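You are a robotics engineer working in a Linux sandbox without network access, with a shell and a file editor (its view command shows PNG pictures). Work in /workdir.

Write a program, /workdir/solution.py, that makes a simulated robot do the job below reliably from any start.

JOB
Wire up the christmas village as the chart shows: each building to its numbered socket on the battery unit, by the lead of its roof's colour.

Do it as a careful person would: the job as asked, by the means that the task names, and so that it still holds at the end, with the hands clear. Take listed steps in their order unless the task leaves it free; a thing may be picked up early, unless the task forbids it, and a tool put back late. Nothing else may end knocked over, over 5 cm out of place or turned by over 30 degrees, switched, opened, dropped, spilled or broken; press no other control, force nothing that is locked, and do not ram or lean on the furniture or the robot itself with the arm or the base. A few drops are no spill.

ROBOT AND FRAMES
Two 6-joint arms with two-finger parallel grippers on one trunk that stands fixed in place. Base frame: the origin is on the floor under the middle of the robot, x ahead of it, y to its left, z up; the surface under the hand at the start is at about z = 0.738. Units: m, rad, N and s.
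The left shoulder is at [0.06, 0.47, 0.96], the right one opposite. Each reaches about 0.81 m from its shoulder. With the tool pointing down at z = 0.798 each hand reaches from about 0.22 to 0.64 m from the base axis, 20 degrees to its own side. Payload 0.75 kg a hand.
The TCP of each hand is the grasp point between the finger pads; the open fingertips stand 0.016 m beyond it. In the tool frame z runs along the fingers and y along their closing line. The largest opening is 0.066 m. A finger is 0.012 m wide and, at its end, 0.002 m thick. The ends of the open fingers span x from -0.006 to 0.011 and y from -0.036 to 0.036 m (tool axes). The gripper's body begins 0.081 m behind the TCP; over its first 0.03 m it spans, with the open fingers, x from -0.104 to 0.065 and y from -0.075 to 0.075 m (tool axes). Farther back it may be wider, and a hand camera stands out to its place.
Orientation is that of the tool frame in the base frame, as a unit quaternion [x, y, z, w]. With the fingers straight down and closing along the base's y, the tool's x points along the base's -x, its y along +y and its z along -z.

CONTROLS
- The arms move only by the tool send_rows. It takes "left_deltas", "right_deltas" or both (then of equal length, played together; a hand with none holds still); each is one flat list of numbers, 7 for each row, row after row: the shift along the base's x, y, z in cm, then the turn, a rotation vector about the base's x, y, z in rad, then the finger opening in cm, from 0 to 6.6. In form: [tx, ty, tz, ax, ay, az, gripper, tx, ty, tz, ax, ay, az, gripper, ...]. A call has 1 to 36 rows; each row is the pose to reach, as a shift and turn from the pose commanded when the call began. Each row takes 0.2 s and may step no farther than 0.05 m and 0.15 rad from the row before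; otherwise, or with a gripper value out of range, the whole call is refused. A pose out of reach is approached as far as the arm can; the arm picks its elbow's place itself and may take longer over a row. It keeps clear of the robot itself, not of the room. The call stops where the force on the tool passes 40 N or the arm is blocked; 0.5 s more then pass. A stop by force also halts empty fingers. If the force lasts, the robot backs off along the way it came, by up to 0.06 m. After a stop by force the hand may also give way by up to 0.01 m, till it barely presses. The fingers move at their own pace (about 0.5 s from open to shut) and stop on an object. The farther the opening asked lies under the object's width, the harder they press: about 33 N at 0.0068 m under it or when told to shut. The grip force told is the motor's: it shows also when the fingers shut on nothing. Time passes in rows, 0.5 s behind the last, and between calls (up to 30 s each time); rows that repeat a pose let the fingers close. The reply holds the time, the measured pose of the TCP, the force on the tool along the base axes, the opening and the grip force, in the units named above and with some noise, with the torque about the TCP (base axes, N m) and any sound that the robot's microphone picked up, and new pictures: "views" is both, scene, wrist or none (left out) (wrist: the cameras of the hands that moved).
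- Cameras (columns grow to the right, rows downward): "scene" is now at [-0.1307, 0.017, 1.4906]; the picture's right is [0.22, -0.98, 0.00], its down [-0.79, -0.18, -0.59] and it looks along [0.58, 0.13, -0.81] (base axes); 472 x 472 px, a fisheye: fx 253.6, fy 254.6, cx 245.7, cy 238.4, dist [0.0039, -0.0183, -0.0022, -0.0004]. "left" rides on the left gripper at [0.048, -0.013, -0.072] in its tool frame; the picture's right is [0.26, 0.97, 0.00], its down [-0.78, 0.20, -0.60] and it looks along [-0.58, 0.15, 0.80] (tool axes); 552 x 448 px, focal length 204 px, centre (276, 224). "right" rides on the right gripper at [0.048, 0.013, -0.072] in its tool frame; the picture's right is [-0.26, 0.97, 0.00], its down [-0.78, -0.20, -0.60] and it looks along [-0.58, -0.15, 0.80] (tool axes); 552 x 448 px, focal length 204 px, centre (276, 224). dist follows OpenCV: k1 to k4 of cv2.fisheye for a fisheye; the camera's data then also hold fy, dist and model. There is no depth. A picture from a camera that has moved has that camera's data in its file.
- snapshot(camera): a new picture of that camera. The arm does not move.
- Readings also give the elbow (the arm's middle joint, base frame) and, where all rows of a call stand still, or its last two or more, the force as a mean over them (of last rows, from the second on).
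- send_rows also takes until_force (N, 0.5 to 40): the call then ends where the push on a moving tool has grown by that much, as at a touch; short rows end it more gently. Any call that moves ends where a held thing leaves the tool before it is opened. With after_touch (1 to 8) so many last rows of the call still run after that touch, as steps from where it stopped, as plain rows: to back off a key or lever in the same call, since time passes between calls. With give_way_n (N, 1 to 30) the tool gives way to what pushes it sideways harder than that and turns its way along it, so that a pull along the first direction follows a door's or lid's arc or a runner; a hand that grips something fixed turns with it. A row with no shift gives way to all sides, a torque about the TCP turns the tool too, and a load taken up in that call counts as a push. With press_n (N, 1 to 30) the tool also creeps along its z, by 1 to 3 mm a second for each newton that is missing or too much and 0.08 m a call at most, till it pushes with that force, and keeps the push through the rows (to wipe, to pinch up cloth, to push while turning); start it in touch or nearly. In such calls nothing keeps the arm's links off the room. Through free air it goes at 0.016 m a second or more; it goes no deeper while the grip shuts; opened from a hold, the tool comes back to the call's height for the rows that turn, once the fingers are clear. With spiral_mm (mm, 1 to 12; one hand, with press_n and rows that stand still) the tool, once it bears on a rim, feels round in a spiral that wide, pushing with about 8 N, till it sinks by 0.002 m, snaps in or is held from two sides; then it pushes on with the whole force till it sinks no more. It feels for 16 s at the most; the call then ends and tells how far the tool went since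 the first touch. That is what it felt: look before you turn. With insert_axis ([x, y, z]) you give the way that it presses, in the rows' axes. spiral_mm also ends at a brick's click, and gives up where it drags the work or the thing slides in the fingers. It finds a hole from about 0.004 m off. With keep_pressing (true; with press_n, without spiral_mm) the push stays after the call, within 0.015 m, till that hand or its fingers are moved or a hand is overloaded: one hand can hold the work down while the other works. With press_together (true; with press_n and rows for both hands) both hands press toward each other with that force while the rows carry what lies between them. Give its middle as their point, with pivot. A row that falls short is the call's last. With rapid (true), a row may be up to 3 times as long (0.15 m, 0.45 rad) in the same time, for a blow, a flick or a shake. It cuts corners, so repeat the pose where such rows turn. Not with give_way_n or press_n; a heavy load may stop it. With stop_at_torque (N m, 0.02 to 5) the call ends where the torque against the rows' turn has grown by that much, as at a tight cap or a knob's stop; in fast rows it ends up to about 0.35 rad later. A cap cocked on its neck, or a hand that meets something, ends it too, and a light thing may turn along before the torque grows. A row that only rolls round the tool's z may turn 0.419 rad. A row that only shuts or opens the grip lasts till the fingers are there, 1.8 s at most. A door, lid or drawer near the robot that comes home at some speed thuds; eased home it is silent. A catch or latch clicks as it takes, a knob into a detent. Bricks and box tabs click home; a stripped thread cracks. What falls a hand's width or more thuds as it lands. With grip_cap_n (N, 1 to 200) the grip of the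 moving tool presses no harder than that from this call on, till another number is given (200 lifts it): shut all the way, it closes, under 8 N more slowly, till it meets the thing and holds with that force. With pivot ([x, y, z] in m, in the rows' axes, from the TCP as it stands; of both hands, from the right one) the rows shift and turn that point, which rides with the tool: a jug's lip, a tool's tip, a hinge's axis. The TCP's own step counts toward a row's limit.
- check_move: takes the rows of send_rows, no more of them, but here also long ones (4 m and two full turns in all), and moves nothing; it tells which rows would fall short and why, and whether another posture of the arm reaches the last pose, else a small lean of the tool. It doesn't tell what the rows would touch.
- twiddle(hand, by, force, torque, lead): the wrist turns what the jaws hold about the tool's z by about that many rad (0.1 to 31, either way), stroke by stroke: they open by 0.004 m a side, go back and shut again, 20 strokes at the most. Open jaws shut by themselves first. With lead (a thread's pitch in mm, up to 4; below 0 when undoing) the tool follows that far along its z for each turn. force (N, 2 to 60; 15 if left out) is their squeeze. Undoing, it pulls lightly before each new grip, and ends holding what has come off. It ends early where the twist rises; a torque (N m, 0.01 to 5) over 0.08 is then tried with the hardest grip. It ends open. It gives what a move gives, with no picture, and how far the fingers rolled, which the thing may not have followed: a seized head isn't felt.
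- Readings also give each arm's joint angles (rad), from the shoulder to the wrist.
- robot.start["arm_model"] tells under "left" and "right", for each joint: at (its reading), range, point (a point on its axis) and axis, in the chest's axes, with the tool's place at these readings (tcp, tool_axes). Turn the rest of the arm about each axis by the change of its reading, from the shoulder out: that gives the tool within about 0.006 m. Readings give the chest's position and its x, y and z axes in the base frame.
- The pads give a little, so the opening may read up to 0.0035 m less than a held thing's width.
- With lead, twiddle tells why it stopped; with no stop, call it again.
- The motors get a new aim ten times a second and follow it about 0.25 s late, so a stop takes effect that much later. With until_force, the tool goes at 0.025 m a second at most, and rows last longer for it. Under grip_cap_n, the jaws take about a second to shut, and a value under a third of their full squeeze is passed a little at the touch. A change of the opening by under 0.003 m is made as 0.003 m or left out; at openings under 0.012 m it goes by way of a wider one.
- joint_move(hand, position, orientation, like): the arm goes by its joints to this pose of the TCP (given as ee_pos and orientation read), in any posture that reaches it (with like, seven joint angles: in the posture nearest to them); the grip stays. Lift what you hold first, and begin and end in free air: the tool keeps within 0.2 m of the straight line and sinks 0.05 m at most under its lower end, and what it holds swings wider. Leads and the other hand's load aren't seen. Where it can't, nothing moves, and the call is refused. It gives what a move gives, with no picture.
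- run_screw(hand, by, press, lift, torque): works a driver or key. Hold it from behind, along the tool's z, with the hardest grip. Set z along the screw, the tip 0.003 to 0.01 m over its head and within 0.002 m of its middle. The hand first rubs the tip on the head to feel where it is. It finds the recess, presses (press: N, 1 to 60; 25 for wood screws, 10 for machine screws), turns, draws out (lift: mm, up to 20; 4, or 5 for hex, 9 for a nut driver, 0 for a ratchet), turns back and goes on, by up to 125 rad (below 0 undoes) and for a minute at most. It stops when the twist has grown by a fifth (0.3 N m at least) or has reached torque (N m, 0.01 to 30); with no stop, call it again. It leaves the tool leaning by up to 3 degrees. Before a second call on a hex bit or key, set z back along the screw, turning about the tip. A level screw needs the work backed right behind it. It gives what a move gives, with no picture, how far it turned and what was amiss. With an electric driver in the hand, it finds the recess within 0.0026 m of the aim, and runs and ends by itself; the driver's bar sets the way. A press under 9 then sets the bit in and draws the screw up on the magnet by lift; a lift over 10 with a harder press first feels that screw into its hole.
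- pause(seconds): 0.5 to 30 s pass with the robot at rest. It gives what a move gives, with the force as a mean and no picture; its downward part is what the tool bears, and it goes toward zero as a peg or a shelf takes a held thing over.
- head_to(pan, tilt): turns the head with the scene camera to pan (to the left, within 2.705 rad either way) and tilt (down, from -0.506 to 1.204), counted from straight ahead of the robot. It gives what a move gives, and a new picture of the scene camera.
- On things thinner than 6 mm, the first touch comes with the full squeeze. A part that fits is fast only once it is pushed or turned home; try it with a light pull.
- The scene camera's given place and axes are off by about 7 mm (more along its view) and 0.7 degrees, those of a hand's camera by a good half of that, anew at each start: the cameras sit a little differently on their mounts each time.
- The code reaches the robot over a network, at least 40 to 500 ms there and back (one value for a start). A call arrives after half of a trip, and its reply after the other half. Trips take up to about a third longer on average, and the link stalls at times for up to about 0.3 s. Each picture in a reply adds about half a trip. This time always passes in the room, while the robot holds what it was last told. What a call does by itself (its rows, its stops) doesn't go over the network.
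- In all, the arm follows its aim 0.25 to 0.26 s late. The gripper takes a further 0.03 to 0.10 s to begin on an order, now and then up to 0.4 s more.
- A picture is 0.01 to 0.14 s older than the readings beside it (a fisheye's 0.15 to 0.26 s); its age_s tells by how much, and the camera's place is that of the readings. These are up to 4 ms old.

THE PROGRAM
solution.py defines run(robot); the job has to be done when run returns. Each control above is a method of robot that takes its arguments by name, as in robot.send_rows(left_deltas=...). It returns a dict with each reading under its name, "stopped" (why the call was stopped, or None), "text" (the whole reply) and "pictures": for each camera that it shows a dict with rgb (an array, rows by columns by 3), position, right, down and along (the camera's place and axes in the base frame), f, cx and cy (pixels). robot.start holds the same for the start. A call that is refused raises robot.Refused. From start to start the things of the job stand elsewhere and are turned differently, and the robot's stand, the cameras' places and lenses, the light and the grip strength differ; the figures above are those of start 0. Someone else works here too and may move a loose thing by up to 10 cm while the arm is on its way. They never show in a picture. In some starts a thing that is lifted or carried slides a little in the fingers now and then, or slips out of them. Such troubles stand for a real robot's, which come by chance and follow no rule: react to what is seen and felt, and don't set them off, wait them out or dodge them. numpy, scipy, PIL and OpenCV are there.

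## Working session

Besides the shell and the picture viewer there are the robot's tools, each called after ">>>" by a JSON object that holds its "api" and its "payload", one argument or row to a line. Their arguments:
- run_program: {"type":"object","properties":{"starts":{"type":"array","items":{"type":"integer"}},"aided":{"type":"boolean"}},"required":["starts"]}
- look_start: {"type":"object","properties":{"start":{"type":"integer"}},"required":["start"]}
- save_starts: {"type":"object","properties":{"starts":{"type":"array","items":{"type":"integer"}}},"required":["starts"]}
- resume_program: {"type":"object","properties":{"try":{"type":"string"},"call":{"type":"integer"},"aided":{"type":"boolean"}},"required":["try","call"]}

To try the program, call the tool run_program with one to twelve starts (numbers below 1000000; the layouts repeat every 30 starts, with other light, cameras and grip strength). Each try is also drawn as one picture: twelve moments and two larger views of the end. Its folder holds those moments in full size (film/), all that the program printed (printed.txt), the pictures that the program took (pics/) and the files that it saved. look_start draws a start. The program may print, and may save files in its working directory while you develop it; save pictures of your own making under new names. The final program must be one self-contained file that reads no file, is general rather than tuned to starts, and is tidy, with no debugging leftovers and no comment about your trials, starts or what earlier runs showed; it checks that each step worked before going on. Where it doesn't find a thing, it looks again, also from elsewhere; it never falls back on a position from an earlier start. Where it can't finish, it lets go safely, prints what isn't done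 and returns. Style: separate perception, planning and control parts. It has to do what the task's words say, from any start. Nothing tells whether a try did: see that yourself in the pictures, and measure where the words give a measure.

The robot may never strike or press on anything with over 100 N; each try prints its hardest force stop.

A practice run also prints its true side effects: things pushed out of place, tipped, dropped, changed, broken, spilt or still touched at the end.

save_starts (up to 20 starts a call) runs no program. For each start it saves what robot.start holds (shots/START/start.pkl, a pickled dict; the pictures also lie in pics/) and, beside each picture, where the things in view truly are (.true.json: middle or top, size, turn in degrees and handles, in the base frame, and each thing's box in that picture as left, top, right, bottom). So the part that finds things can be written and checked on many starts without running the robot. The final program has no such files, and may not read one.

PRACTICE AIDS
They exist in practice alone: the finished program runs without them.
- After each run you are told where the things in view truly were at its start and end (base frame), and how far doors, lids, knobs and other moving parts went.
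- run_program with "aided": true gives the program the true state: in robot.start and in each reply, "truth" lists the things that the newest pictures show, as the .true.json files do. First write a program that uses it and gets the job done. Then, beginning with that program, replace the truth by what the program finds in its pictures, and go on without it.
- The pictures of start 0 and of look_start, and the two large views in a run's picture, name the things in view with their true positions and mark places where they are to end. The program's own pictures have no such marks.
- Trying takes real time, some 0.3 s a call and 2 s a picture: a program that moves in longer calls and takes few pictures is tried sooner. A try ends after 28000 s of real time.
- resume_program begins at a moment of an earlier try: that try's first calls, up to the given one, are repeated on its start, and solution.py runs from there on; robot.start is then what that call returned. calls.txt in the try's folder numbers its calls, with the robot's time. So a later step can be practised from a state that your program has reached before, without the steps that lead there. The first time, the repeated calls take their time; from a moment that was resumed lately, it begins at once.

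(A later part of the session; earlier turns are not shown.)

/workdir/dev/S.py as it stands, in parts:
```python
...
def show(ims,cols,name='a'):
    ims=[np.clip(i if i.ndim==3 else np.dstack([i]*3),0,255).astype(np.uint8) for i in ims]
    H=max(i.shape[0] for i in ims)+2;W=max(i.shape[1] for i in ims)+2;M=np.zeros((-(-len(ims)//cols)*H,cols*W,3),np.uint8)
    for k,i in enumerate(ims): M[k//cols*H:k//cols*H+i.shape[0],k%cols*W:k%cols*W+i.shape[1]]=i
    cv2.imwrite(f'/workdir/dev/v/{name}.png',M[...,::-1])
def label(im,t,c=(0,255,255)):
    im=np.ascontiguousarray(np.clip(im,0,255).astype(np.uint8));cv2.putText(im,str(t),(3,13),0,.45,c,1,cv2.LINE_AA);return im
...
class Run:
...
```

```bash
cd /workdir && N(){ awk -v a=$2 -v b=$3 '{i=substr($1,2)+0} i>=a && i<=b' runs/$1/notes.txt | sed -e 's/ \+/ /g' | cut -c1-110; }; N 021_start5 453 462 | grep -v TRIAL; echo; N 021_start5 500 503;echo; N 021_start5 607 615; echo;  N 021_start8 443 452; cat > dev/crop.py <<'E'
from S import *
def crops(name,calls,box=(215,110,345,260),sc=2.3):
    R=Run(name);out=[]
    for c in calls:
        while not R.log[c][2].get('pictures'): c-=1
        p=list(R.log[c][2]['pictures'].values())[0]['rgb']
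        if box: p=p[box[1]:box[3],box[0]:box[2]]
        out.append(label(cv2.resize(p,None,fx=sc,fy=sc,interpolation=cv2.INTER_CUBIC),f'{name[-2:]} {c}'))
    return out
E
cat > dev/t.py <<'E'
from crop import *
show(crops('021_start5',[400,410,457,470,504,508])+crops('021_start8',[348,357,395,429,443,453]),6)
E
cd dev; python3 t.py
```

```text
[455 731.4] glide 0.0 [ 0. 0. 12.6] [-3.3 -1. -9.2] [1.98, 4.21, -7.09] 
[456 732.7] glide 0.0 [6.8 4.4 9.3] [-0.7 -5.2 -6. ] [-0.98, -2.5, -5.88] 
[457 None] held [ 1.9 0.1 10.5] 47.3 0.4
[458 734.4] glide 0.0 [-2.1 4.6 1.2] [-0.5 -5. -6.9] [0.64, -0.33, -3.06] 
[459 736.1] glide 0.0 [0.5 5. 5.7] [-0.3 -5.2 -4.8] [-0.29, -1.55, -5.36] 
[460 737.9] glide 0.0 [0.3 5.2 4. ] [-0.3 -4.8 -3.6] [-1.02, -3.58, -5.64] 
[461 739.7] glide 0.0 [0.3 4.8 3.6] [-0.5 -4.5 -3.5] [-1.17, -3.27, -5.11] 
[462 741.4] glide 0.0 [0.5 4.5 0. ] [-0.6 -4.1 -1.7] [-5.53, -7.97, 4.1] 

[500 801.0] glide 7 [0. 0. 0.] [-0.1 -0.1 -0.2] [2.26, 1.01, 11.49] 
[500 801.0] press 7 [-2.8 -2.3 -4.8]
[501 802.1] glide 10 [0. 0. 0.] [-0.2 -0.1 -0.5] [2.87, 2.45, 13.48] 
[501 802.1] press 10 [-3.1 -2.5 -5.2]
[502 803.3] glide 13 [0. 0. 0.] [ 0.1 -0.1 -4.2] [5.93, 5.11, 14.48] snap
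[502 803.3] press 13 [-3. -2.6 -9.5]
[503 804.4] glide 1 [0. 0. 0.] [ 0.1 -0.1 0.2] [2.09, 0.71, 3.45] 
[503 804.4] HOME True 13 9.3

[607 948.8] glide 7 [0. 0. 0.] [ 0.1 -0.2 -0.2] [1.02, 1.51, 12.35] 
[607 948.8] press 7 [-3.5 1.7 -4.8]
[608 950.0] glide 10 [0. 0. 0.] [-0.1 0.3 -0.5] [4.87, 1.22, 14.7] 
[608 950.0] press 10 [-3.8 1.8 -5.2]
[609 951.1] glide 13 [0. 0. 0.] [-0.1 0.2 -0.6] [4.92, 1.83, 17.11] 
[609 951.1] press 13 [-3.8 2. -5.8]
[610 952.3] glide 16 [0. 0. 0.] [-0.8 0.2 -1.6] [8.04, 2.11, 18.95] 
[610 952.3] press 16 [-4.6 2.2 -7.4]
[611 953.5] glide 19 [0. 0. 0.] [-1.1 0.4 -2.5] [9.82, 3.0, 21.05] 
[611 953.5] press 19 [ -6. 2.5 -10. ]
[612 954.6] glide 22 [0. 0. 0.] [-2.3 0.7 -4.3] [12.6, 2.62, 22.44] 
[612 954.6] press 22 [ -8.6 3.2 -14.4]
[613 955.8] glide 25 [0. 0. 0.] [ 0.2 0.1 -0.3] [14.34, 2.23, 29.19] 
[613 955.8] press 25 [ -8.3 3.3 -14.6]
[614 956.9] glide 28 [0. 0. 0.] [ 0.1 -0. -0.2] [14.34, 3.52, 35.08] 
[614 956.9] press 28 [ -8.2 3.3 -14.8]
[615 957.9] TROUBLE stopped in row 3 (right hand): the force on the tool passed its limit at 43 N (the reading
[615 957.9] SETBACK purple lead at the building the right arm did not arrive: stopped in row 3 (right hand): t

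[443 818.0] glide 7 [0. 0. 0.] [0. 0. 0.] [2.14, -3.53, 11.32] 
[443 818.0] press 7 [-2.3 4.3 -4.6]
[444 819.3] glide 10 [0. 0. 0.] [-0.1 -0. -0. ] [1.94, -3.57, 13.96] 
[444 819.3] press 10 [-2.3 4.2 -4.6]
[445 820.6] glide 13 [0. 0. 0.] [-0.2 0.3 -0.4] [4.64, -5.79, 15.64] 
[445 820.6] press 13 [-2.5 4.6 -5. ]
[446 821.9] glide 16 [0. 0. 0.] [-0.1 0.2 -0.2] [5.37, -7.12, 17.89] 
[446 821.9] press 16 [-2.5 4.9 -5.2]
[447 823.2] glide 19 [0. 0. 0.] [-1. -0. -1.2] [6.66, -8.16, 20.48] 
[447 823.2] press 19 [-3.6 4.8 -6.4]
[448 824.5] glide 22 [0. 0. 0.] [-0.5 -0. -1. ] [7.65, -8.97, 24.28] 
[448 824.5] press 22 [-4.1 5. -7.4]
[449 825.8] glide 25 [0. 0. 0.] [-1.2 0.3 -2.5] [9.14, -10.18, 24.53] 
[449 825.8] press 25 [ -5.6 5.2 -10. ]
[450 827.1] glide 28 [0. 0. 0.] [-2.7 0.8 -5.3] [10.83, -13.26, 24.45] 
[450 827.1] press 28 [ -8.8 5.9 -15.4]
[451 828.4] glide 31 [0. 0. 0.] [-0.1 0.1 -0.3] [12.25, -13.05, 31.44] 
[451 828.4] press 31 [ -8.8 6.1 -15.6]
[452 829.9] glide 1 [0. 0. 0.] [-0.1 -0.3 -0.1] [2.85, -3.04, 3.54] 
[452 829.9] HOME False 31 15.7
```

View /workdir/dev/v/a.png

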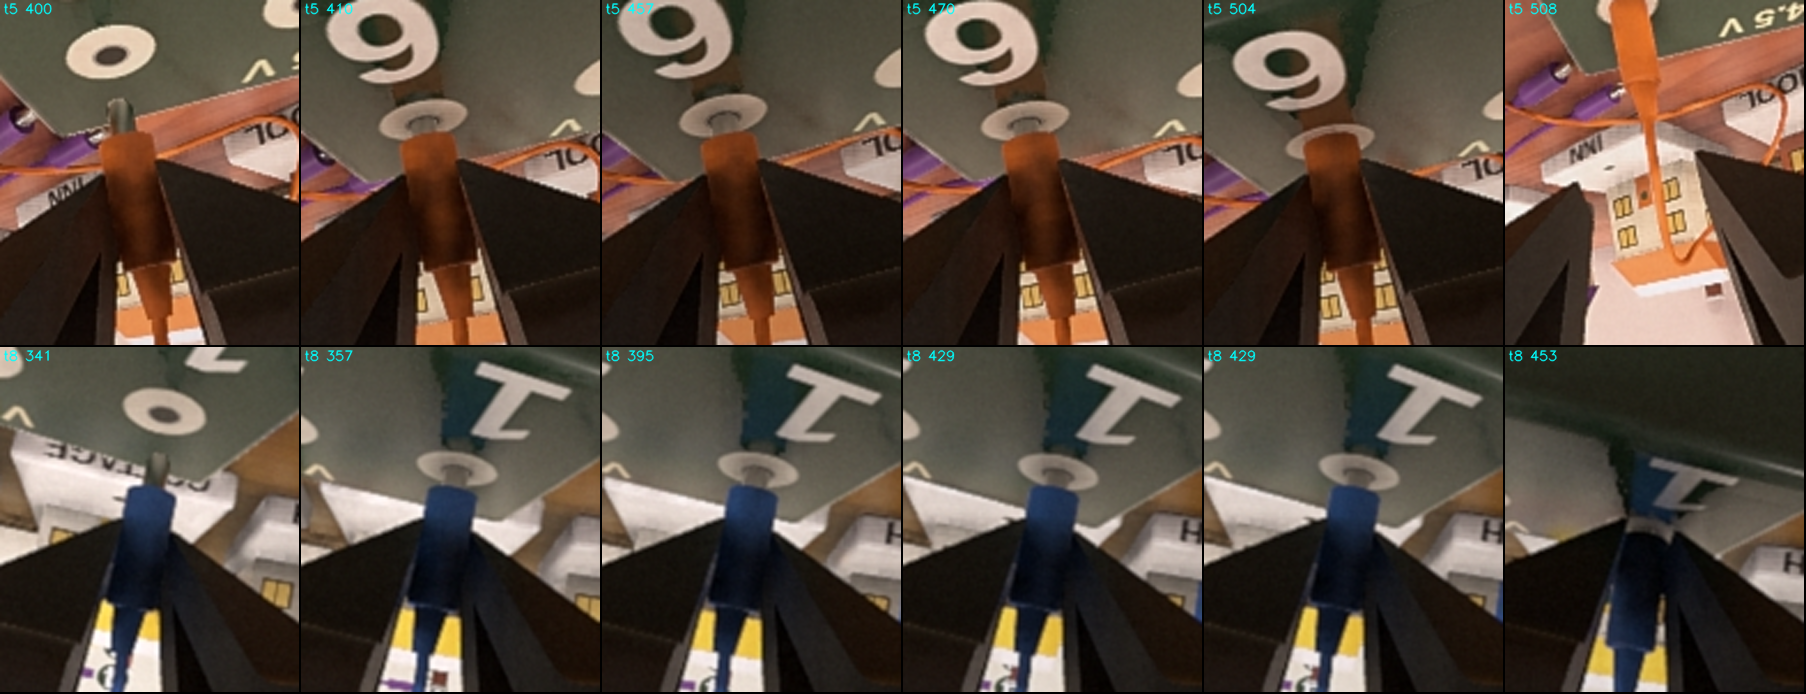

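```bash
cd /workdir && ls && ls src dev && wc -l src/*.py && cat src/00_header.py src/10_geometry.py src/20_model.py
```

```text
dev
pics
runs
shots
solution.py
src
start0
dev:
S.py
T.png
__pycache__
aims.py
base.py
build.sh
cal4.pkl
calib.pkl
calib.py
calstudy.py
cam.py
crop.py
db.pkl
e.py
e1.py
e2.py
ed.py
fit.py
l017_0.pkl
l017_1.pkl
l017_2.pkl
l017_3.pkl
l019_0.pkl
l019_1.pkl
lab.py
lay.pkl
mkdb.py
mklay.py
mont.py
mont2.py
mv.py
pic.py
plugtest.py
t.py
t2.py
tail.py
trials.py
v
x1.py
x2.py
x3.py

src:
00_header.py
10_geometry.py
20_model.py
30_cameras.py
32_unit.py
33_buildings.py
34_plugs.py
35_sockets.py
40_planning.py
42_grasps.py
50_control.py
55_handling.py
58_survey.py
60_job.py
   17 src/00_header.py
  157 src/10_geometry.py
  148 src/20_model.py
  196 src/30_cameras.py
   74 src/32_unit.py
   84 src/33_buildings.py
  153 src/34_plugs.py
   19 src/35_sockets.py
  114 src/40_planning.py
  155 src/42_grasps.py
  163 src/50_control.py
  185 src/55_handling.py
  153 src/58_survey.py
   69 src/60_job.py
 1687 total
"""Wire up the christmas village as its chart shows.

The head camera finds the battery unit. Each arm then calibrates its joints and its camera on
the unit's markings, and the hand cameras read the chart and find the buildings and the plugs.
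Every lead goes into its building first and into its numbered socket afterwards.

Parts: geometry, models, perception, planning, control, the job. Units: m, rad, N.
"""
from collections import Counter
from dataclasses import dataclass, field, replace
from functools import cached_property, lru_cache
from itertools import combinations, product

import cv2
import numpy as np
from scipy.optimize import least_squares
from scipy.spatial.transform import Rotation
# ----------------------------------------------------------------------------
# Geometry and kinematics
# ----------------------------------------------------------------------------

UP = np.array([0.0, 0.0, 1.0])
SIDE = {"left": 1.0, "right": -1.0}
JOINTS = [0, 1, 3, 4, 5, 6]                 # the moving ones of the seven readings
UPPER_ARM = np.array([0.05955, 0.0, 0.3])
FOREARM = 0.3
WRIST_TO_TCP = 0.1997
WRIST_REACH = 0.604
TOOL_IN_WRIST = np.array([[0.0, 0, 1], [0, 1, 0], [-1, 0, 0]])


def unit(v):
    v = np.asarray(v, float)
    return v / np.linalg.norm(v, axis=-1, keepdims=True)


def turn(rotvec):
    return cv2.Rodrigues(np.asarray(rotvec, float))[0]


def rotvec_of(matrix):
    return Rotation.from_matrix(matrix).as_rotvec()


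def heading(yaw):
    return np.array([np.cos(yaw), np.sin(yaw), 0.0])


def yaw_of(v):
    return float(np.arctan2(v[1], v[0]))


def wrap(angle):
    return (angle + np.pi) % (2 * np.pi) - np.pi


def angle_between(a, b):
    return float(np.arccos(np.clip(unit(a) @ unit(b), -1, 1)))


def frame_from(z, x):
    """The rotation with this z axis whose x axis is nearest to the given one."""
    z = unit(z)
    x = unit(x - z * (x @ z))
    return np.column_stack([x, np.cross(z, x), z])


class Pose:
    """A rigid frame: origin p, axes in the columns of R."""

    def __init__(self, p, R=None):
        self.p = np.array(p, float)
        self.R = np.eye(3) if R is None else np.array(R, float)

    @staticmethod
    def level(p, yaw):
        return Pose(p, turn(UP * yaw))

    def __mul__(self, other):
        return Pose(self.p + self.R @ other.p, self.R @ other.R)

    def inverse(self):
        return Pose(-self.R.T @ self.p, self.R.T)

    def to_world(self, points):
        return np.asarray(points, float) @ self.R.T + self.p

    def to_local(self, points):
        return (np.asarray(points, float) - self.p) @ self.R

    def shifted(self, by):
        return Pose(self.p + by, self.R)

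    def toward(self, other, share):
        """The pose that lies this share of the way to the other one."""
        return Pose(self.p + share * (other.p - self.p),
                    turn(share * rotvec_of(other.R @ self.R.T)) @ self.R)

    @property
    def yaw(self):
        return yaw_of(self.R[:, 0])


class Kinematics:
    """Waist, shoulder, elbow and a spherical wrist."""

    def __init__(self, hand, model, chest):
        self.sign = -SIDE[hand]
        self.shoulder = np.array(model["point"][1]) + np.round(chest, 3)
        self.limits = np.array(model["range"])[JOINTS]

    def chain(self, q):
        """The tool's pose, and each joint's axis and place."""
        s = self.sign
        waist = turn([0, 0, s * q[0]])
        upper = waist @ turn([0, q[1], 0])
        fore = upper @ turn([0, q[2] - np.pi / 2, 0])
        rolled = fore @ turn([s * q[3], 0, 0])
        bent = rolled @ turn([0, q[4], 0])
        elbow = self.shoulder + upper @ UPPER_ARM
        wrist = elbow + fore[:, 0] * FOREARM
        tool = Pose(wrist + bent[:, 0] * WRIST_TO_TCP, bent @ turn([s * q[5], 0, 0]) @ TOOL_IN_WRIST)
        axes = [s * UP, waist[:, 1], waist[:, 1], s * fore[:, 0], rolled[:, 1], s * bent[:, 0]]
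        places = [self.shoulder, self.shoulder, elbow, wrist, wrist, wrist]
        return tool, np.array(axes), np.array(places)

    def forward(self, q):
        return self.chain(q)[0]

    def jacobian(self, q, point):
        """How a point that rides with the tool moves with each joint (3 x 6)."""
        _, axes, places = self.chain(q)
        return np.cross(axes, point - places).T

    def _reach(self, point, tip):
        """Waist, shoulder and elbow that bring a tip (in the forearm's frame) nearest to a point."""
        v = point - self.shoulder
        out = np.sqrt(max(v[0]**2 + v[1]**2 - tip[1]**2, 1e-6))
        upper, fore = np.linalg.norm(UPPER_ARM), np.hypot(tip[0], tip[2])
        span = np.clip(np.hypot(out, v[2]), abs(upper - fore) + 0.01, upper + fore - 0.001)
        rise = np.arctan2(v[2], out) + np.arccos((upper**2 + span**2 - fore**2) / (2 * upper * span))
        fold = np.arccos((span**2 - upper**2 - fore**2) / (2 * upper * fore))
        slant = np.arctan2(UPPER_ARM[2], UPPER_ARM[0])
        return [self.sign * (yaw_of(v) - np.arctan2(tip[1], out)), slant - rise,
                fold + np.arctan2(tip[2], tip[0]) - slant + np.pi / 2]

    def placed(self, point, wrist):
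        """The posture with these wrist angles that brings the TCP nearest to a point."""
        hand = turn([self.sign * wrist[0], 0, 0]) @ turn([0, wrist[1], 0])[:, 0]
        return np.r_[self._reach(point, hand * WRIST_TO_TCP + [FOREARM, 0, 0]), wrist]

    def stretch(self, pose):
        """How far the wrist is from the shoulder."""
        return np.linalg.norm(pose.p - pose.R[:, 2] * WRIST_TO_TCP - self.shoulder)

    def postures(self, pose):
        """The two elbow-up postures that reach a pose (none if out of reach), limits aside."""
        s = self.sign
        if not 0.15 < self.stretch(pose) < WRIST_REACH:
            return []
        arm = self._reach(pose.p - pose.R[:, 2] * WRIST_TO_TCP, [FOREARM, 0, 0])
        fore = turn(UP * s * arm[0]) @ turn([0, arm[1] + arm[2] - np.pi / 2, 0])
        m = fore.T @ pose.R @ TOOL_IN_WRIST.T
        bend = np.arccos(np.clip(m[0, 0], -1, 1))
        return [np.array([*arm, s * np.arctan2(k * m[1, 0], -k * m[2, 0]), k * bend,
                          s * np.arctan2(k * m[0, 1], k * m[0, 2])]) for k in (1, -1)]

    def nearest(self, pose, like):
        """The posture for a pose that continues from the given one."""
        found = [like + wrap(q - like) for q in self.postures(pose)]
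        return min(found, key=lambda q: np.abs(q - like).sum(), default=None)

    def margin(self, q):
        return float(np.minimum(q - self.limits[:, 0], self.limits[:, 1] - q).min())
# ----------------------------------------------------------------------------
# Models of the hand and of the things
# ----------------------------------------------------------------------------

TABLE_GUESS = 0.74                          # only to begin the search for the true height
SOCKETS = 6
SOCKET_PITCH = 0.04
RING_RADIUS, HOLE_RADIUS = 0.0092, 0.0035
DIGIT_OFFSET = -0.029                       # from a socket toward the unit's front
UNIT_HEIGHT, BASE_HEIGHT, HOUSE_HEIGHT, CHART_HEIGHT = 0.036, 0.018, 0.16, 0.3
CHART_SLOPE = np.radians(55)
PLUG_RADIUS, BODY_HALF, PLUG_HALF = 0.006, 0.013, 0.023     # pin and cord sleeve end at PLUG_HALF
COLOURS = {"red": (0.95, 0.29, 0.28), "orange": (1.1, 0.65, 0.35), "yellow": (1.15, 1.08, 0.48),
           "green": (0.4, 0.74, 0.42), "blue": (0.38, 0.57, 0.94), "purple": (0.62, 0.4, 0.78)}   # shares of white
WIDE_OPEN = 0.066

# Cross-sections in the tool frame: z, x from, x to, y from, y to (fingers: y from the pad).
FINGER = np.array([[0.0155, -0.0015, 0.0085, 0, 0.002], [-0.042, -0.0135, 0.022, 0, 0.023],
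                   [-0.055, -0.016, 0.030, 0, 0.027], [-0.081, -0.010, 0.024, 0, 0.027]])
HAND_PARTS = [[[-0.081, -0.030, 0.035, -0.075, 0.075], [-0.115, -0.030, 0.035, -0.075, 0.075]],
              [[-0.095, -0.103, -0.030, -0.022, 0.022], [-0.135, -0.118, -0.030, -0.022, 0.022]],
              [[-0.070, 0.040, 0.056, -0.028, 0.028], [-0.082, 0.035, 0.067, -0.028, 0.028],
               [-0.100, 0.035, 0.060, -0.028, 0.028]],
              [[-0.115, -0.050, 0.035, -0.035, 0.035], [-0.235, -0.055, 0.035, -0.035, 0.035]]]


def finger_sections(opening, side):
    return np.c_[FINGER[:, :3], side * (FINGER[:, 3:] + opening / 2)]


def outline_points(sections, step):
    """Points all over the skin of a body that is given by rectangular cross-sections."""
    def spread(a, b):
        return np.linspace(a, b, 2 + int(np.max(np.abs(b - a)) / step))

    sections, points = np.array(sections), []
    for near, far in zip(sections, sections[1:]):
        for z, x0, x1, y0, y1 in spread(near, far):
            points += [(x, y, z) for x in spread(x0, x1) for y in spread(y0, y1)
                       if x in (x0, x1) or y in (y0, y1) or z == sections[0, 0]]
    return np.array(points)


@lru_cache(maxsize=None)
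def hand_points(opening):
    fingers = [outline_points(finger_sections(opening, side), 0.008) for side in (1, -1)]
    return np.vstack(fingers + [outline_points(part, 0.018) for part in HAND_PARTS])


@dataclass
class Block:
    """An upright obstacle: its extent along x and y of a level frame, and its top's height."""
    frame: Pose
    x: tuple
    y: tuple
    top: float

    def beside(self, points):
        local = self.frame.to_local(points)[..., :2]
        return np.maximum([self.x[0], self.y[0]] - local, local - [self.x[1], self.y[1]])

    def covers(self, points, margin=0.0):
        return self.beside(points).max(-1) < margin

    def distance(self, points):
        gaps = np.concatenate([self.beside(points), points[..., 2:] - self.top], -1)
        return np.linalg.norm(np.maximum(gaps, 0), axis=-1) + np.minimum(gaps.max(-1), 0)


def socket_places():
    """The sockets in the battery unit's frame (x to its back, y to its left), number 1 first."""
    return np.outer((SOCKETS - 1) / 2 - np.arange(SOCKETS), [0, SOCKET_PITCH, 0])


def mark_places():
    """The rings and then the digits, in the battery unit's frame."""
    return np.vstack([socket_places(), socket_places() + [DIGIT_OFFSET, 0, 0]])


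@dataclass(eq=False)
class Plug:
    colour: str
    middle: np.ndarray
    axis: np.ndarray                                # toward the pin
    score: float = 0.0

    def carried(self, frame):
        """The plug in the outer frame, where it is given in this one."""
        return Plug(self.colour, frame.to_world(self.middle), frame.R @ self.axis, self.score)

    @property
    def tip(self):
        return self.middle + PLUG_HALF * self.axis

    def block(self):
        return Block(Pose.level(self.middle, yaw_of(self.axis)), (-0.02, 0.02), (-0.004, 0.004), self.middle[2] + 0.004)


@dataclass(frozen=True)
class End:
    """One of the twelve connections to make."""
    colour: str
    at_unit: bool

    def __str__(self):
        return f"{self.colour} lead at the {'battery unit' if self.at_unit else 'building'}"


@dataclass
class Village:
    """What is known of the things on the table."""
    table: float = TABLE_GUESS
    unit: Pose = None                               # on top, in the middle of the row of sockets
    buildings: dict = field(default_factory=dict)   # by colour: at the socket, x toward the house
    chart: list = None                              # the colour for each of the unit's sockets
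    loose: list = field(default_factory=list)       # plugs, as they were last seen lying
    seated: set = field(default_factory=set)        # ends

    def socket(self, end):
        if end.at_unit:
            return self.unit * Pose(socket_places()[self.chart.index(end.colour)])
        return self.buildings[end.colour]

    def flats(self):
        """What a plug can lie on."""
        return [Block(self.unit, (-1, 1), (-1, 1), self.table),
                Block(self.unit, (-0.044, 0.036), (-0.125, 0.125), self.table + UNIT_HEIGHT),
                *(Block(frame, (-0.022, 0.102), (-0.05, 0.05), self.table + BASE_HEIGHT)
                  for frame in self.buildings.values())]

    def uprights(self):
        """The houses, the seated plugs and the chart."""
        row = Pose([np.median([frame.p[0] for frame in self.buildings.values()]), 0, 0])
        sockets = [self.socket(end) for end in self.seated]
        width = (-PLUG_RADIUS, PLUG_RADIUS)
        return [*(Block(frame, (0.03, 0.102), (-0.046, 0.046), self.table + HOUSE_HEIGHT)
                  for frame in self.buildings.values()),
                *(Block(socket, width, width, socket.p[2] + BODY_HALF + PLUG_HALF) for socket in sockets),
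                Block(row, (0.15, 1), (-1, 1), self.table + CHART_HEIGHT)]

    def blocks(self):
        """All obstacles; until the buildings are found, generous steps over where they may be."""
        if self.buildings:
            return self.flats() + self.uprights()
        ahead = Pose([self.unit.p[0] if self.unit else 0.4, 0, 0])
        return [Block(ahead, (-1, 1), (-1, 1), self.table + 0.07),
                Block(ahead, (0.06, 1), (-1, 1), self.table + HOUSE_HEIGHT + 0.01),
                Block(ahead, (0.22, 1), (-1, 1), self.table + CHART_HEIGHT)]
```

```bash
cd /workdir && cat src/50_control.py src/55_handling.py
```

```text
# ----------------------------------------------------------------------------
# Control: one arm
# ----------------------------------------------------------------------------

class Setback(Exception):
    """A step did not work out; the job may try it another way."""


# By how much a joint's aim has to lead it: against the weight (per metre of lever), and against friction.
SAG = np.array([0, 0.041, 0.032, 0.075, 0.065, 0])
FRICTION = np.array([0.0045, -0.001, 0.007, 0.002, 0.001, 0.005])
LOAD_FRICTION = np.array([0, 0.028, 0, 0.02, 0.01, 0])
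COMPLIANCE = np.array([0.009, 0.005, 0.008, 0.02, 0.009, 0.08])         # and against a torque, per N m
ROW_SHIFT, ROW_TURN, ROWS_PER_CALL = 0.048, 0.145, 36
LIGHT_PUSH = 2.5


class Arm:
    """Moves one arm through true postures, and keeps track of what its motors aim at."""

    def __init__(self, robot, hand):
        self.robot, self.hand = robot, hand
        self.kinematics = Kinematics(hand, robot.start["arm_model"][hand], robot.start["chest position"])
        self.calibration = Calibration(self.kinematics)
        self.note(robot.start)
        picture = robot.start["pictures"][hand]
        self.lens, self.nominal_mount = Lens(picture), self.read.inverse() * camera_pose(picture)
        self.opening = WIDE_OPEN
        self.aim, self.push = self.read, 0.0

    def note(self, reply):
        self.reply = reply
        self.angles = np.array(self.reading("joint angles"))[JOINTS]
        self.read = Pose(self.reading("ee_pos"), Rotation.from_quat(self.reading("orientation")).as_matrix())

    def reading(self, name):
        return self.reply[f"{self.hand}_{name}"]

    @property
    def posture(self):
        return self.angles + self.calibration.offsets

    @property
    def pose(self):
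        return self.calibration.true(self.angles, self.read)

    @property
    def mount(self):
        return self.nominal_mount * self.calibration.mount

    def free_pixels(self, opening):
        return self.lens.free_of_fingers(self.mount, opening)

    def look(self):
        picture = self.robot.snapshot(camera=self.hand)["pictures"][self.hand]
        return View(picture, self.calibration, self.angles, self.free_pixels(self.reading("grip_width")))

    def lag(self, angles):
        """The lead that holds each joint, and how much more it takes to move it."""
        tool = self.kinematics.forward(angles)
        levers = self.kinematics.jacobian(angles, tool.p - 0.1 * tool.R[:, 2])[2]
        return SAG * levers, FRICTION + LOAD_FRICTION * abs(levers)

    def strain(self, angles):
        """The lead of each joint that makes the fingertips bear straight down with one newton."""
        tip = self.kinematics.forward(angles).to_world(FINGERTIP)
        return -COMPLIANCE * self.kinematics.jacobian(angles, tip)[2]

    def send(self, aims):
        """Play aims for the motors, split into rows and calls of allowed length."""
        rows = []
        for a, b in zip([self.aim] + aims, aims):
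            steps = 1 + int(max(np.linalg.norm(b.p - a.p) / ROW_SHIFT,
                                np.linalg.norm(rotvec_of(b.R @ a.R.T)) / ROW_TURN))
            rows += [a.toward(b, (i + 1) / steps) for i in range(steps)]
        for first in range(0, len(rows), ROWS_PER_CALL):
            part = rows[first:first + ROWS_PER_CALL]
            deltas = [[*100 * (row.p - self.aim.p), *rotvec_of(row.R @ self.aim.R.T), 100 * self.opening] for row in part]
            self.note(self.robot.send_rows(**{f"{self.hand}_deltas": np.round(deltas, 6).ravel().tolist()}))
            self.aim = part[-1]
            self.check_arrival()

    def check_arrival(self):
        trouble = self.reply["stopped"] or next((key for key in self.reply if "out of reach" in key), None)
        if trouble:
            NOTE("TROUBLE", trouble, self.reading("contact_force"))
            self.aim, self.push = self.kinematics.forward(self.angles + self.lag(self.angles)[0]), 0.0
            raise Setback(f"the {self.hand} arm did not arrive: {trouble}")

    def leading(self, angles, direction):
        sag, friction = self.lag(angles)
        return angles + sag + 0.8 * friction * np.sign(direction)

    def swing(self, angles):
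        """Let the robot find its own way by the joints: only so can the wrist bend to its other side."""
        aim = self.kinematics.forward(angles)
        try:
            self.note(self.robot.joint_move(hand=self.hand, position=aim.p.tolist(),
                                            orientation=Rotation.from_matrix(aim.R).as_quat().tolist(),
                                            like=np.insert(angles, 2, 0).tolist()))
        except self.robot.Refused as refusal:
            raise Setback(f"the {self.hand} arm can't go there: {refusal}") from None
        self.aim = aim
        self.check_arrival()

    def travel(self, path):
        """Go with even joint motion from one posture to the next."""
        stops = [self.angles] + [posture - self.calibration.offsets for posture in path]
        aims, self.push = [], 0.0
        for a, b in zip(stops, stops[1:]):
            if min(abs(a[4]), b[4] * np.sign(a[4])) < LEAST_BEND / 2:
                self.send(aims)
                self.swing(self.leading(b, b - a))
                aims = []
            else:
                aims += [self.kinematics.forward(self.leading(angles, b - a))
                         for angles in np.linspace(a, b, 2 + int(effort(a, b) / 0.16))[1:]]
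        self.send(aims)
        self.note(self.robot.pause(seconds=0.5))

    def glide(self, goal, pace=0.012, push=0.0):
        """Go straight to a pose near by, at so many metres a row, and bear down with so many newtons."""
        start, nearest = self.pose, self.kinematics.nearest
        count = 1 + int(max(np.linalg.norm(goal.p - start.p) / pace, np.linalg.norm(rotvec_of(goal.R @ start.R.T)) / 0.07))
        path = [nearest(start.toward(goal, k / count), self.posture) for k in range(count + 1)]
        if any(q is None for q in path):
            raise Setback(f"it is out of the {self.hand} arm's reach")
        aimed, (sag, friction) = nearest(self.aim, self.angles), self.lag(self.angles)
        lead = np.zeros(6) if aimed is None else aimed - self.angles - sag - self.push * self.strain(self.angles)
        lead, moving = np.clip(lead, -1.3 * friction, 1.3 * friction), np.ptp(path, axis=0) > 0.0006
        aims = []
        for before, q in zip(path, path[1:]):
            angles = self.angles + q - path[0]
            (sag, friction), strain = self.lag(angles), push * self.strain(angles)
            direction = np.sign(np.where(moving, q - before, np.round(strain / 0.004)))
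            lead = np.where(direction != 0, direction * np.maximum(friction, direction * lead), lead)
            aims.append(self.kinematics.forward(angles + sag + lead + strain))
        self.push = push
        self.send(aims + aims[-1:] * 2)
        NOTE("  glide", push, np.round((goal.p - start.p) * 1e3, 1), np.round((self.pose.p - goal.p) * 1e3, 1), self.reading("mean force"), self.reply.get("heard") or "")

    def touch_down(self, goal, within):
        """Lower the hand to about a pose, in small steps, till it rests lightly on something."""
        self.glide(goal.shifted(within * UP), 0.005)
        for _ in range(3 + int(2 * within / 0.003)):
            height = self.pose.p[2]
            self.glide(Pose(np.r_[goal.p[:2], height - 0.003], goal.R), 0.002)
            if self.reading("mean force")[2] > 4.5 or height - self.pose.p[2] < 0.001:
                height = self.pose.p[2]
                self.glide(self.pose, push=LIGHT_PUSH)
                if height - self.pose.p[2] < 0.0025:
                    return
        raise Setback(f"the {self.hand} hand felt nothing under it")

    def grip(self, opening):
        self.opening = opening
        self.send([self.aim] * 3)

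    def heard_snap(self):
        return "snap" in str(self.reply.get("heard"))

    def holds_plug(self):
        return self.opening == 0 and abs(self.reading("grip_width") - 0.0108) < 0.002
# ----------------------------------------------------------------------------
# Control: one hand at work
# ----------------------------------------------------------------------------

OVERSHOOT = 0.006


class Hand:
    """Looks at things with one arm, takes plugs, lays them down and plugs them in."""

    def __init__(self, arm, village):
        self.arm, self.village = arm, village
        self.planner = PlugPlanner(arm, village)
        self.held = None
        self.parked = False

    def go(self, posture):
        path = self.planner.route(posture, self.held)
        if path is None:
            raise Setback(f"there is no clear way for the {self.arm.hand} arm")
        self.parked = False
        self.arm.travel(path)
        NOTE(" go", self.arm.hand, len(path), np.round(np.degrees(posture)))

    def park(self):
        if not self.parked:
            self.go(self.planner.rest_posture())
            self.parked = True

    def look_at(self, points, directions, distances):
        """A view of all these points, or None."""
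        postures = self.planner.viewpoints(points, directions, distances)
        if not postures:
            return None
        self.go(min(postures, key=lambda q: effort(q, self.arm.posture)))
        if self.arm.opening != WIDE_OPEN:
            self.arm.grip(WIDE_OPEN)
        return self.arm.look()

    def pick(self, plug, option):
        arm, grasp = self.arm, option.move
        NOTE("PICK", arm.hand, plug, np.degrees([grasp.dip, grasp.skew]), option.cost)
        arm.grip(grasp.opening)
        self.go(option.posture)
        for near in (False, True):
            view = arm.look()
            found = refind_plug(view, plug)
            KEEP("pick", view, plug=plug, found=found)
            if found is None or angle_between(found.axis, plug.axis) > 0.4:
                raise Setback(f"the {plug.colour} plug is not where it was seen")
            NOTE("  refound", np.round((found.middle - plug.middle) * 1e3, 1), round(np.degrees(angle_between(found.axis, plug.axis)), 1), round(found.score, 2))
            plug = found
            if not near:
                arm.glide(grasp.pose(plug, 0, 0.018))
        arm.touch_down(grasp.pose(plug), 0.005)
        arm.grip(0)
        NOTE("  shut", arm.reading("grip_width"), arm.reading("finger_force"), np.round((arm.pose.p - grasp.pose(plug).p) * 1e3, 1))
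        if not arm.holds_plug():
            KEEP("miss", arm.look(), plug=plug)
            raise Setback(f"the fingers did not get the {plug.colour} plug alone")
        self.held = Grasp(np.arcsin(-arm.pose.R[2, 2])).held(plug.colour)
        arm.glide(grasp.way(plug)[0])
        self.check_grip([arm.look()])

    def check_grip(self, views):
        if not self.arm.holds_plug():
            KEEP("lost", views[-1])
            raise Setback(f"the {self.held.colour} plug slipped")
        self.held = held_plug(views, self.arm.mount, self.held)
        NOTE("  held", np.round(self.held.middle * 1e3, 1), round(np.degrees(np.arctan2(self.held.axis[0], self.held.axis[2])), 1), round(self.held.score, 2))
        KEEP("held", views[-1], held=self.held, pose=self.arm.pose)

    def lay(self, taker):
        """Put the held plug down where that hand can take it."""
        arm = self.arm
        dip = np.clip(np.arctan2(self.held.axis[0], self.held.axis[2]), DIPS[0], DIPS[-1])
        laying = self.planner.laying(self.held.colour, dip, taker.planner)
        if laying is None:
            raise Setback("there is no room to lay the plug down")
        plug, option = laying
        NOTE("LAY", arm.hand, plug)
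        self.go(option.posture)
        arm.glide(option.move.pose(plug, 0, 0.018))
        arm.touch_down(option.move.pose(plug), 0.005)
        self.village.loose.append(plug)
        self.let_go()

    def let_go(self):
        arm = self.arm
        arm.glide(arm.pose)
        arm.grip(RELEASE_OPENING)
        self.held = None
        arm.glide(arm.pose.shifted(0.025 * UP - 0.05 * arm.pose.R[:, 2]))

    def plug_in(self, end):
        arm, socket = self.arm, self.village.socket(end)
        option = cheapest(self.planner.insertions(self.held, socket), arm.posture)
        if option is None:
            raise Setback(f"the {arm.hand} hand can't bring the plug to its socket")
        insertion = option.move
        NOTE("INSERT", end, socket.p, round(np.degrees(insertion.azimuth)), option.cost)
        self.go(option.posture)
        hole = self.close_in(insertion, socket.p)
        for _ in range(4):
            hole, level = self.land(insertion, hole)
            if self.slide_in(insertion, hole, level):
                break
            arm.glide(arm.pose.shifted(0.008 * UP), 0.004)
        else:
            raise Setback("the pin did not find the socket")
        self.push_home(hole, level)
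        self.let_go()
        self.village.seated.add(end)
        KEEP("seated", arm.look(), hole=hole, end=end)

    def close_in(self, insertion, hole):
        """Bring the pin near the hole, looking at both on the way; gives the hole's place."""
        arm, views, rays, level = self.arm, [], [], hole[2]
        for back, up in ((0, 0.045), (-OVERSHOOT, 0.012), (None, None)):
            views.append(arm.look())
            self.check_grip(views[-1:])
            seen = sight_hole(views[-1], hole, 0.007 if rays else 0.014)
            KEEP("hole", views[-1], hole=hole, seen=seen)
            if seen is not None:
                rays.append((views[-1].camera.p, seen))
                NOTE("  hole", np.round((seen - hole) * 1e3, 1), np.round(crossing(rays, level) * 1e3, 1))
                hole = crossing(rays, level)
            elif not rays and len(views) > 1:
                raise Setback("the socket is not to be seen")
            if up:
                arm.glide(insertion.pose(self.held, hole, back, up))
        return hole

    def tip_from(self, hole):
        return self.arm.pose.to_world(self.held.tip) - hole

    def land(self, insertion, hole):
        """Set the pin down just behind the hole. Gives the hole as it is seen from there, on the pin's level."""
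        arm = self.arm
        arm.touch_down(insertion.pose(self.held, hole, -OVERSHOOT), 0.004)
        view = arm.look()
        self.check_grip([view])
        level = hole[2] + self.tip_from(hole)[2]
        eye = view.camera.p
        expected = eye + (hole - eye) * (level - eye[2]) / (hole[2] - eye[2])
        seen = sight_hole(view, expected, 0.006)
        NOTE("  LANDED", np.round(self.tip_from(hole) @ turn(UP * insertion.azimuth) * 1e3, 1), None if seen is None else np.round(self.tip_from(seen) @ turn(UP * insertion.azimuth) * 1e3, 1))
        KEEP("landed", view, hole=hole, seen=seen, held=self.held, pose=arm.pose, azimuth=insertion.azimuth)
        return hole, level

    def slide_in(self, insertion, hole, level):
        """Draw the pin over the hole; tells whether it has dropped in."""
        arm, along = self.arm, heading(insertion.azimuth)
        for _ in range(10):
            off = self.tip_from(hole) * [1, 1, 0]
            if off @ along < -OVERSHOOT:
                break
            arm.glide(arm.pose.shifted((off @ along - 0.002) * along - off), 0.001, LIGHT_PUSH)
            NOTE("  slid", np.round(self.tip_from(np.r_[hole[:2], level]) @ turn(UP * insertion.azimuth) * 1e3, 1))
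            if self.sunk(level) > 0.0015:
                for push in (4, 4):
                    arm.glide(arm.pose, push=push)
                    NOTE("  sink", np.round(self.tip_from(np.r_[hole[:2], level]) @ turn(UP * insertion.azimuth) * 1e3, 1))
                if self.sunk(level) > 0.0045:
                    KEEP("entered", arm.look(), hole=hole, held=self.held, pose=arm.pose)
                    return True
        KEEP("missed", arm.look(), hole=hole, held=self.held, pose=arm.pose)
        return False

    def sunk(self, level):
        return level - self.arm.pose.to_world(self.held.tip)[2]

    def push_home(self, hole, level):
        arm = self.arm
        for push in range(7, 32, 3):
            arm.glide(arm.pose, push=push)
            NOTE("  press", push, np.round(self.tip_from(np.r_[hole[:2], level]) * 1e3, 1))
            if arm.heard_snap() or self.sunk(level) > 0.016:
                break
        snapped = arm.heard_snap()
        arm.glide(arm.pose, push=1)
        NOTE("  HOME", snapped, push, round(self.sunk(level) * 1e3, 1))
        KEEP("home", arm.look(), hole=hole, held=self.held, pose=arm.pose)
        if not snapped:
            raise Setback("the plug did not go home")
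```

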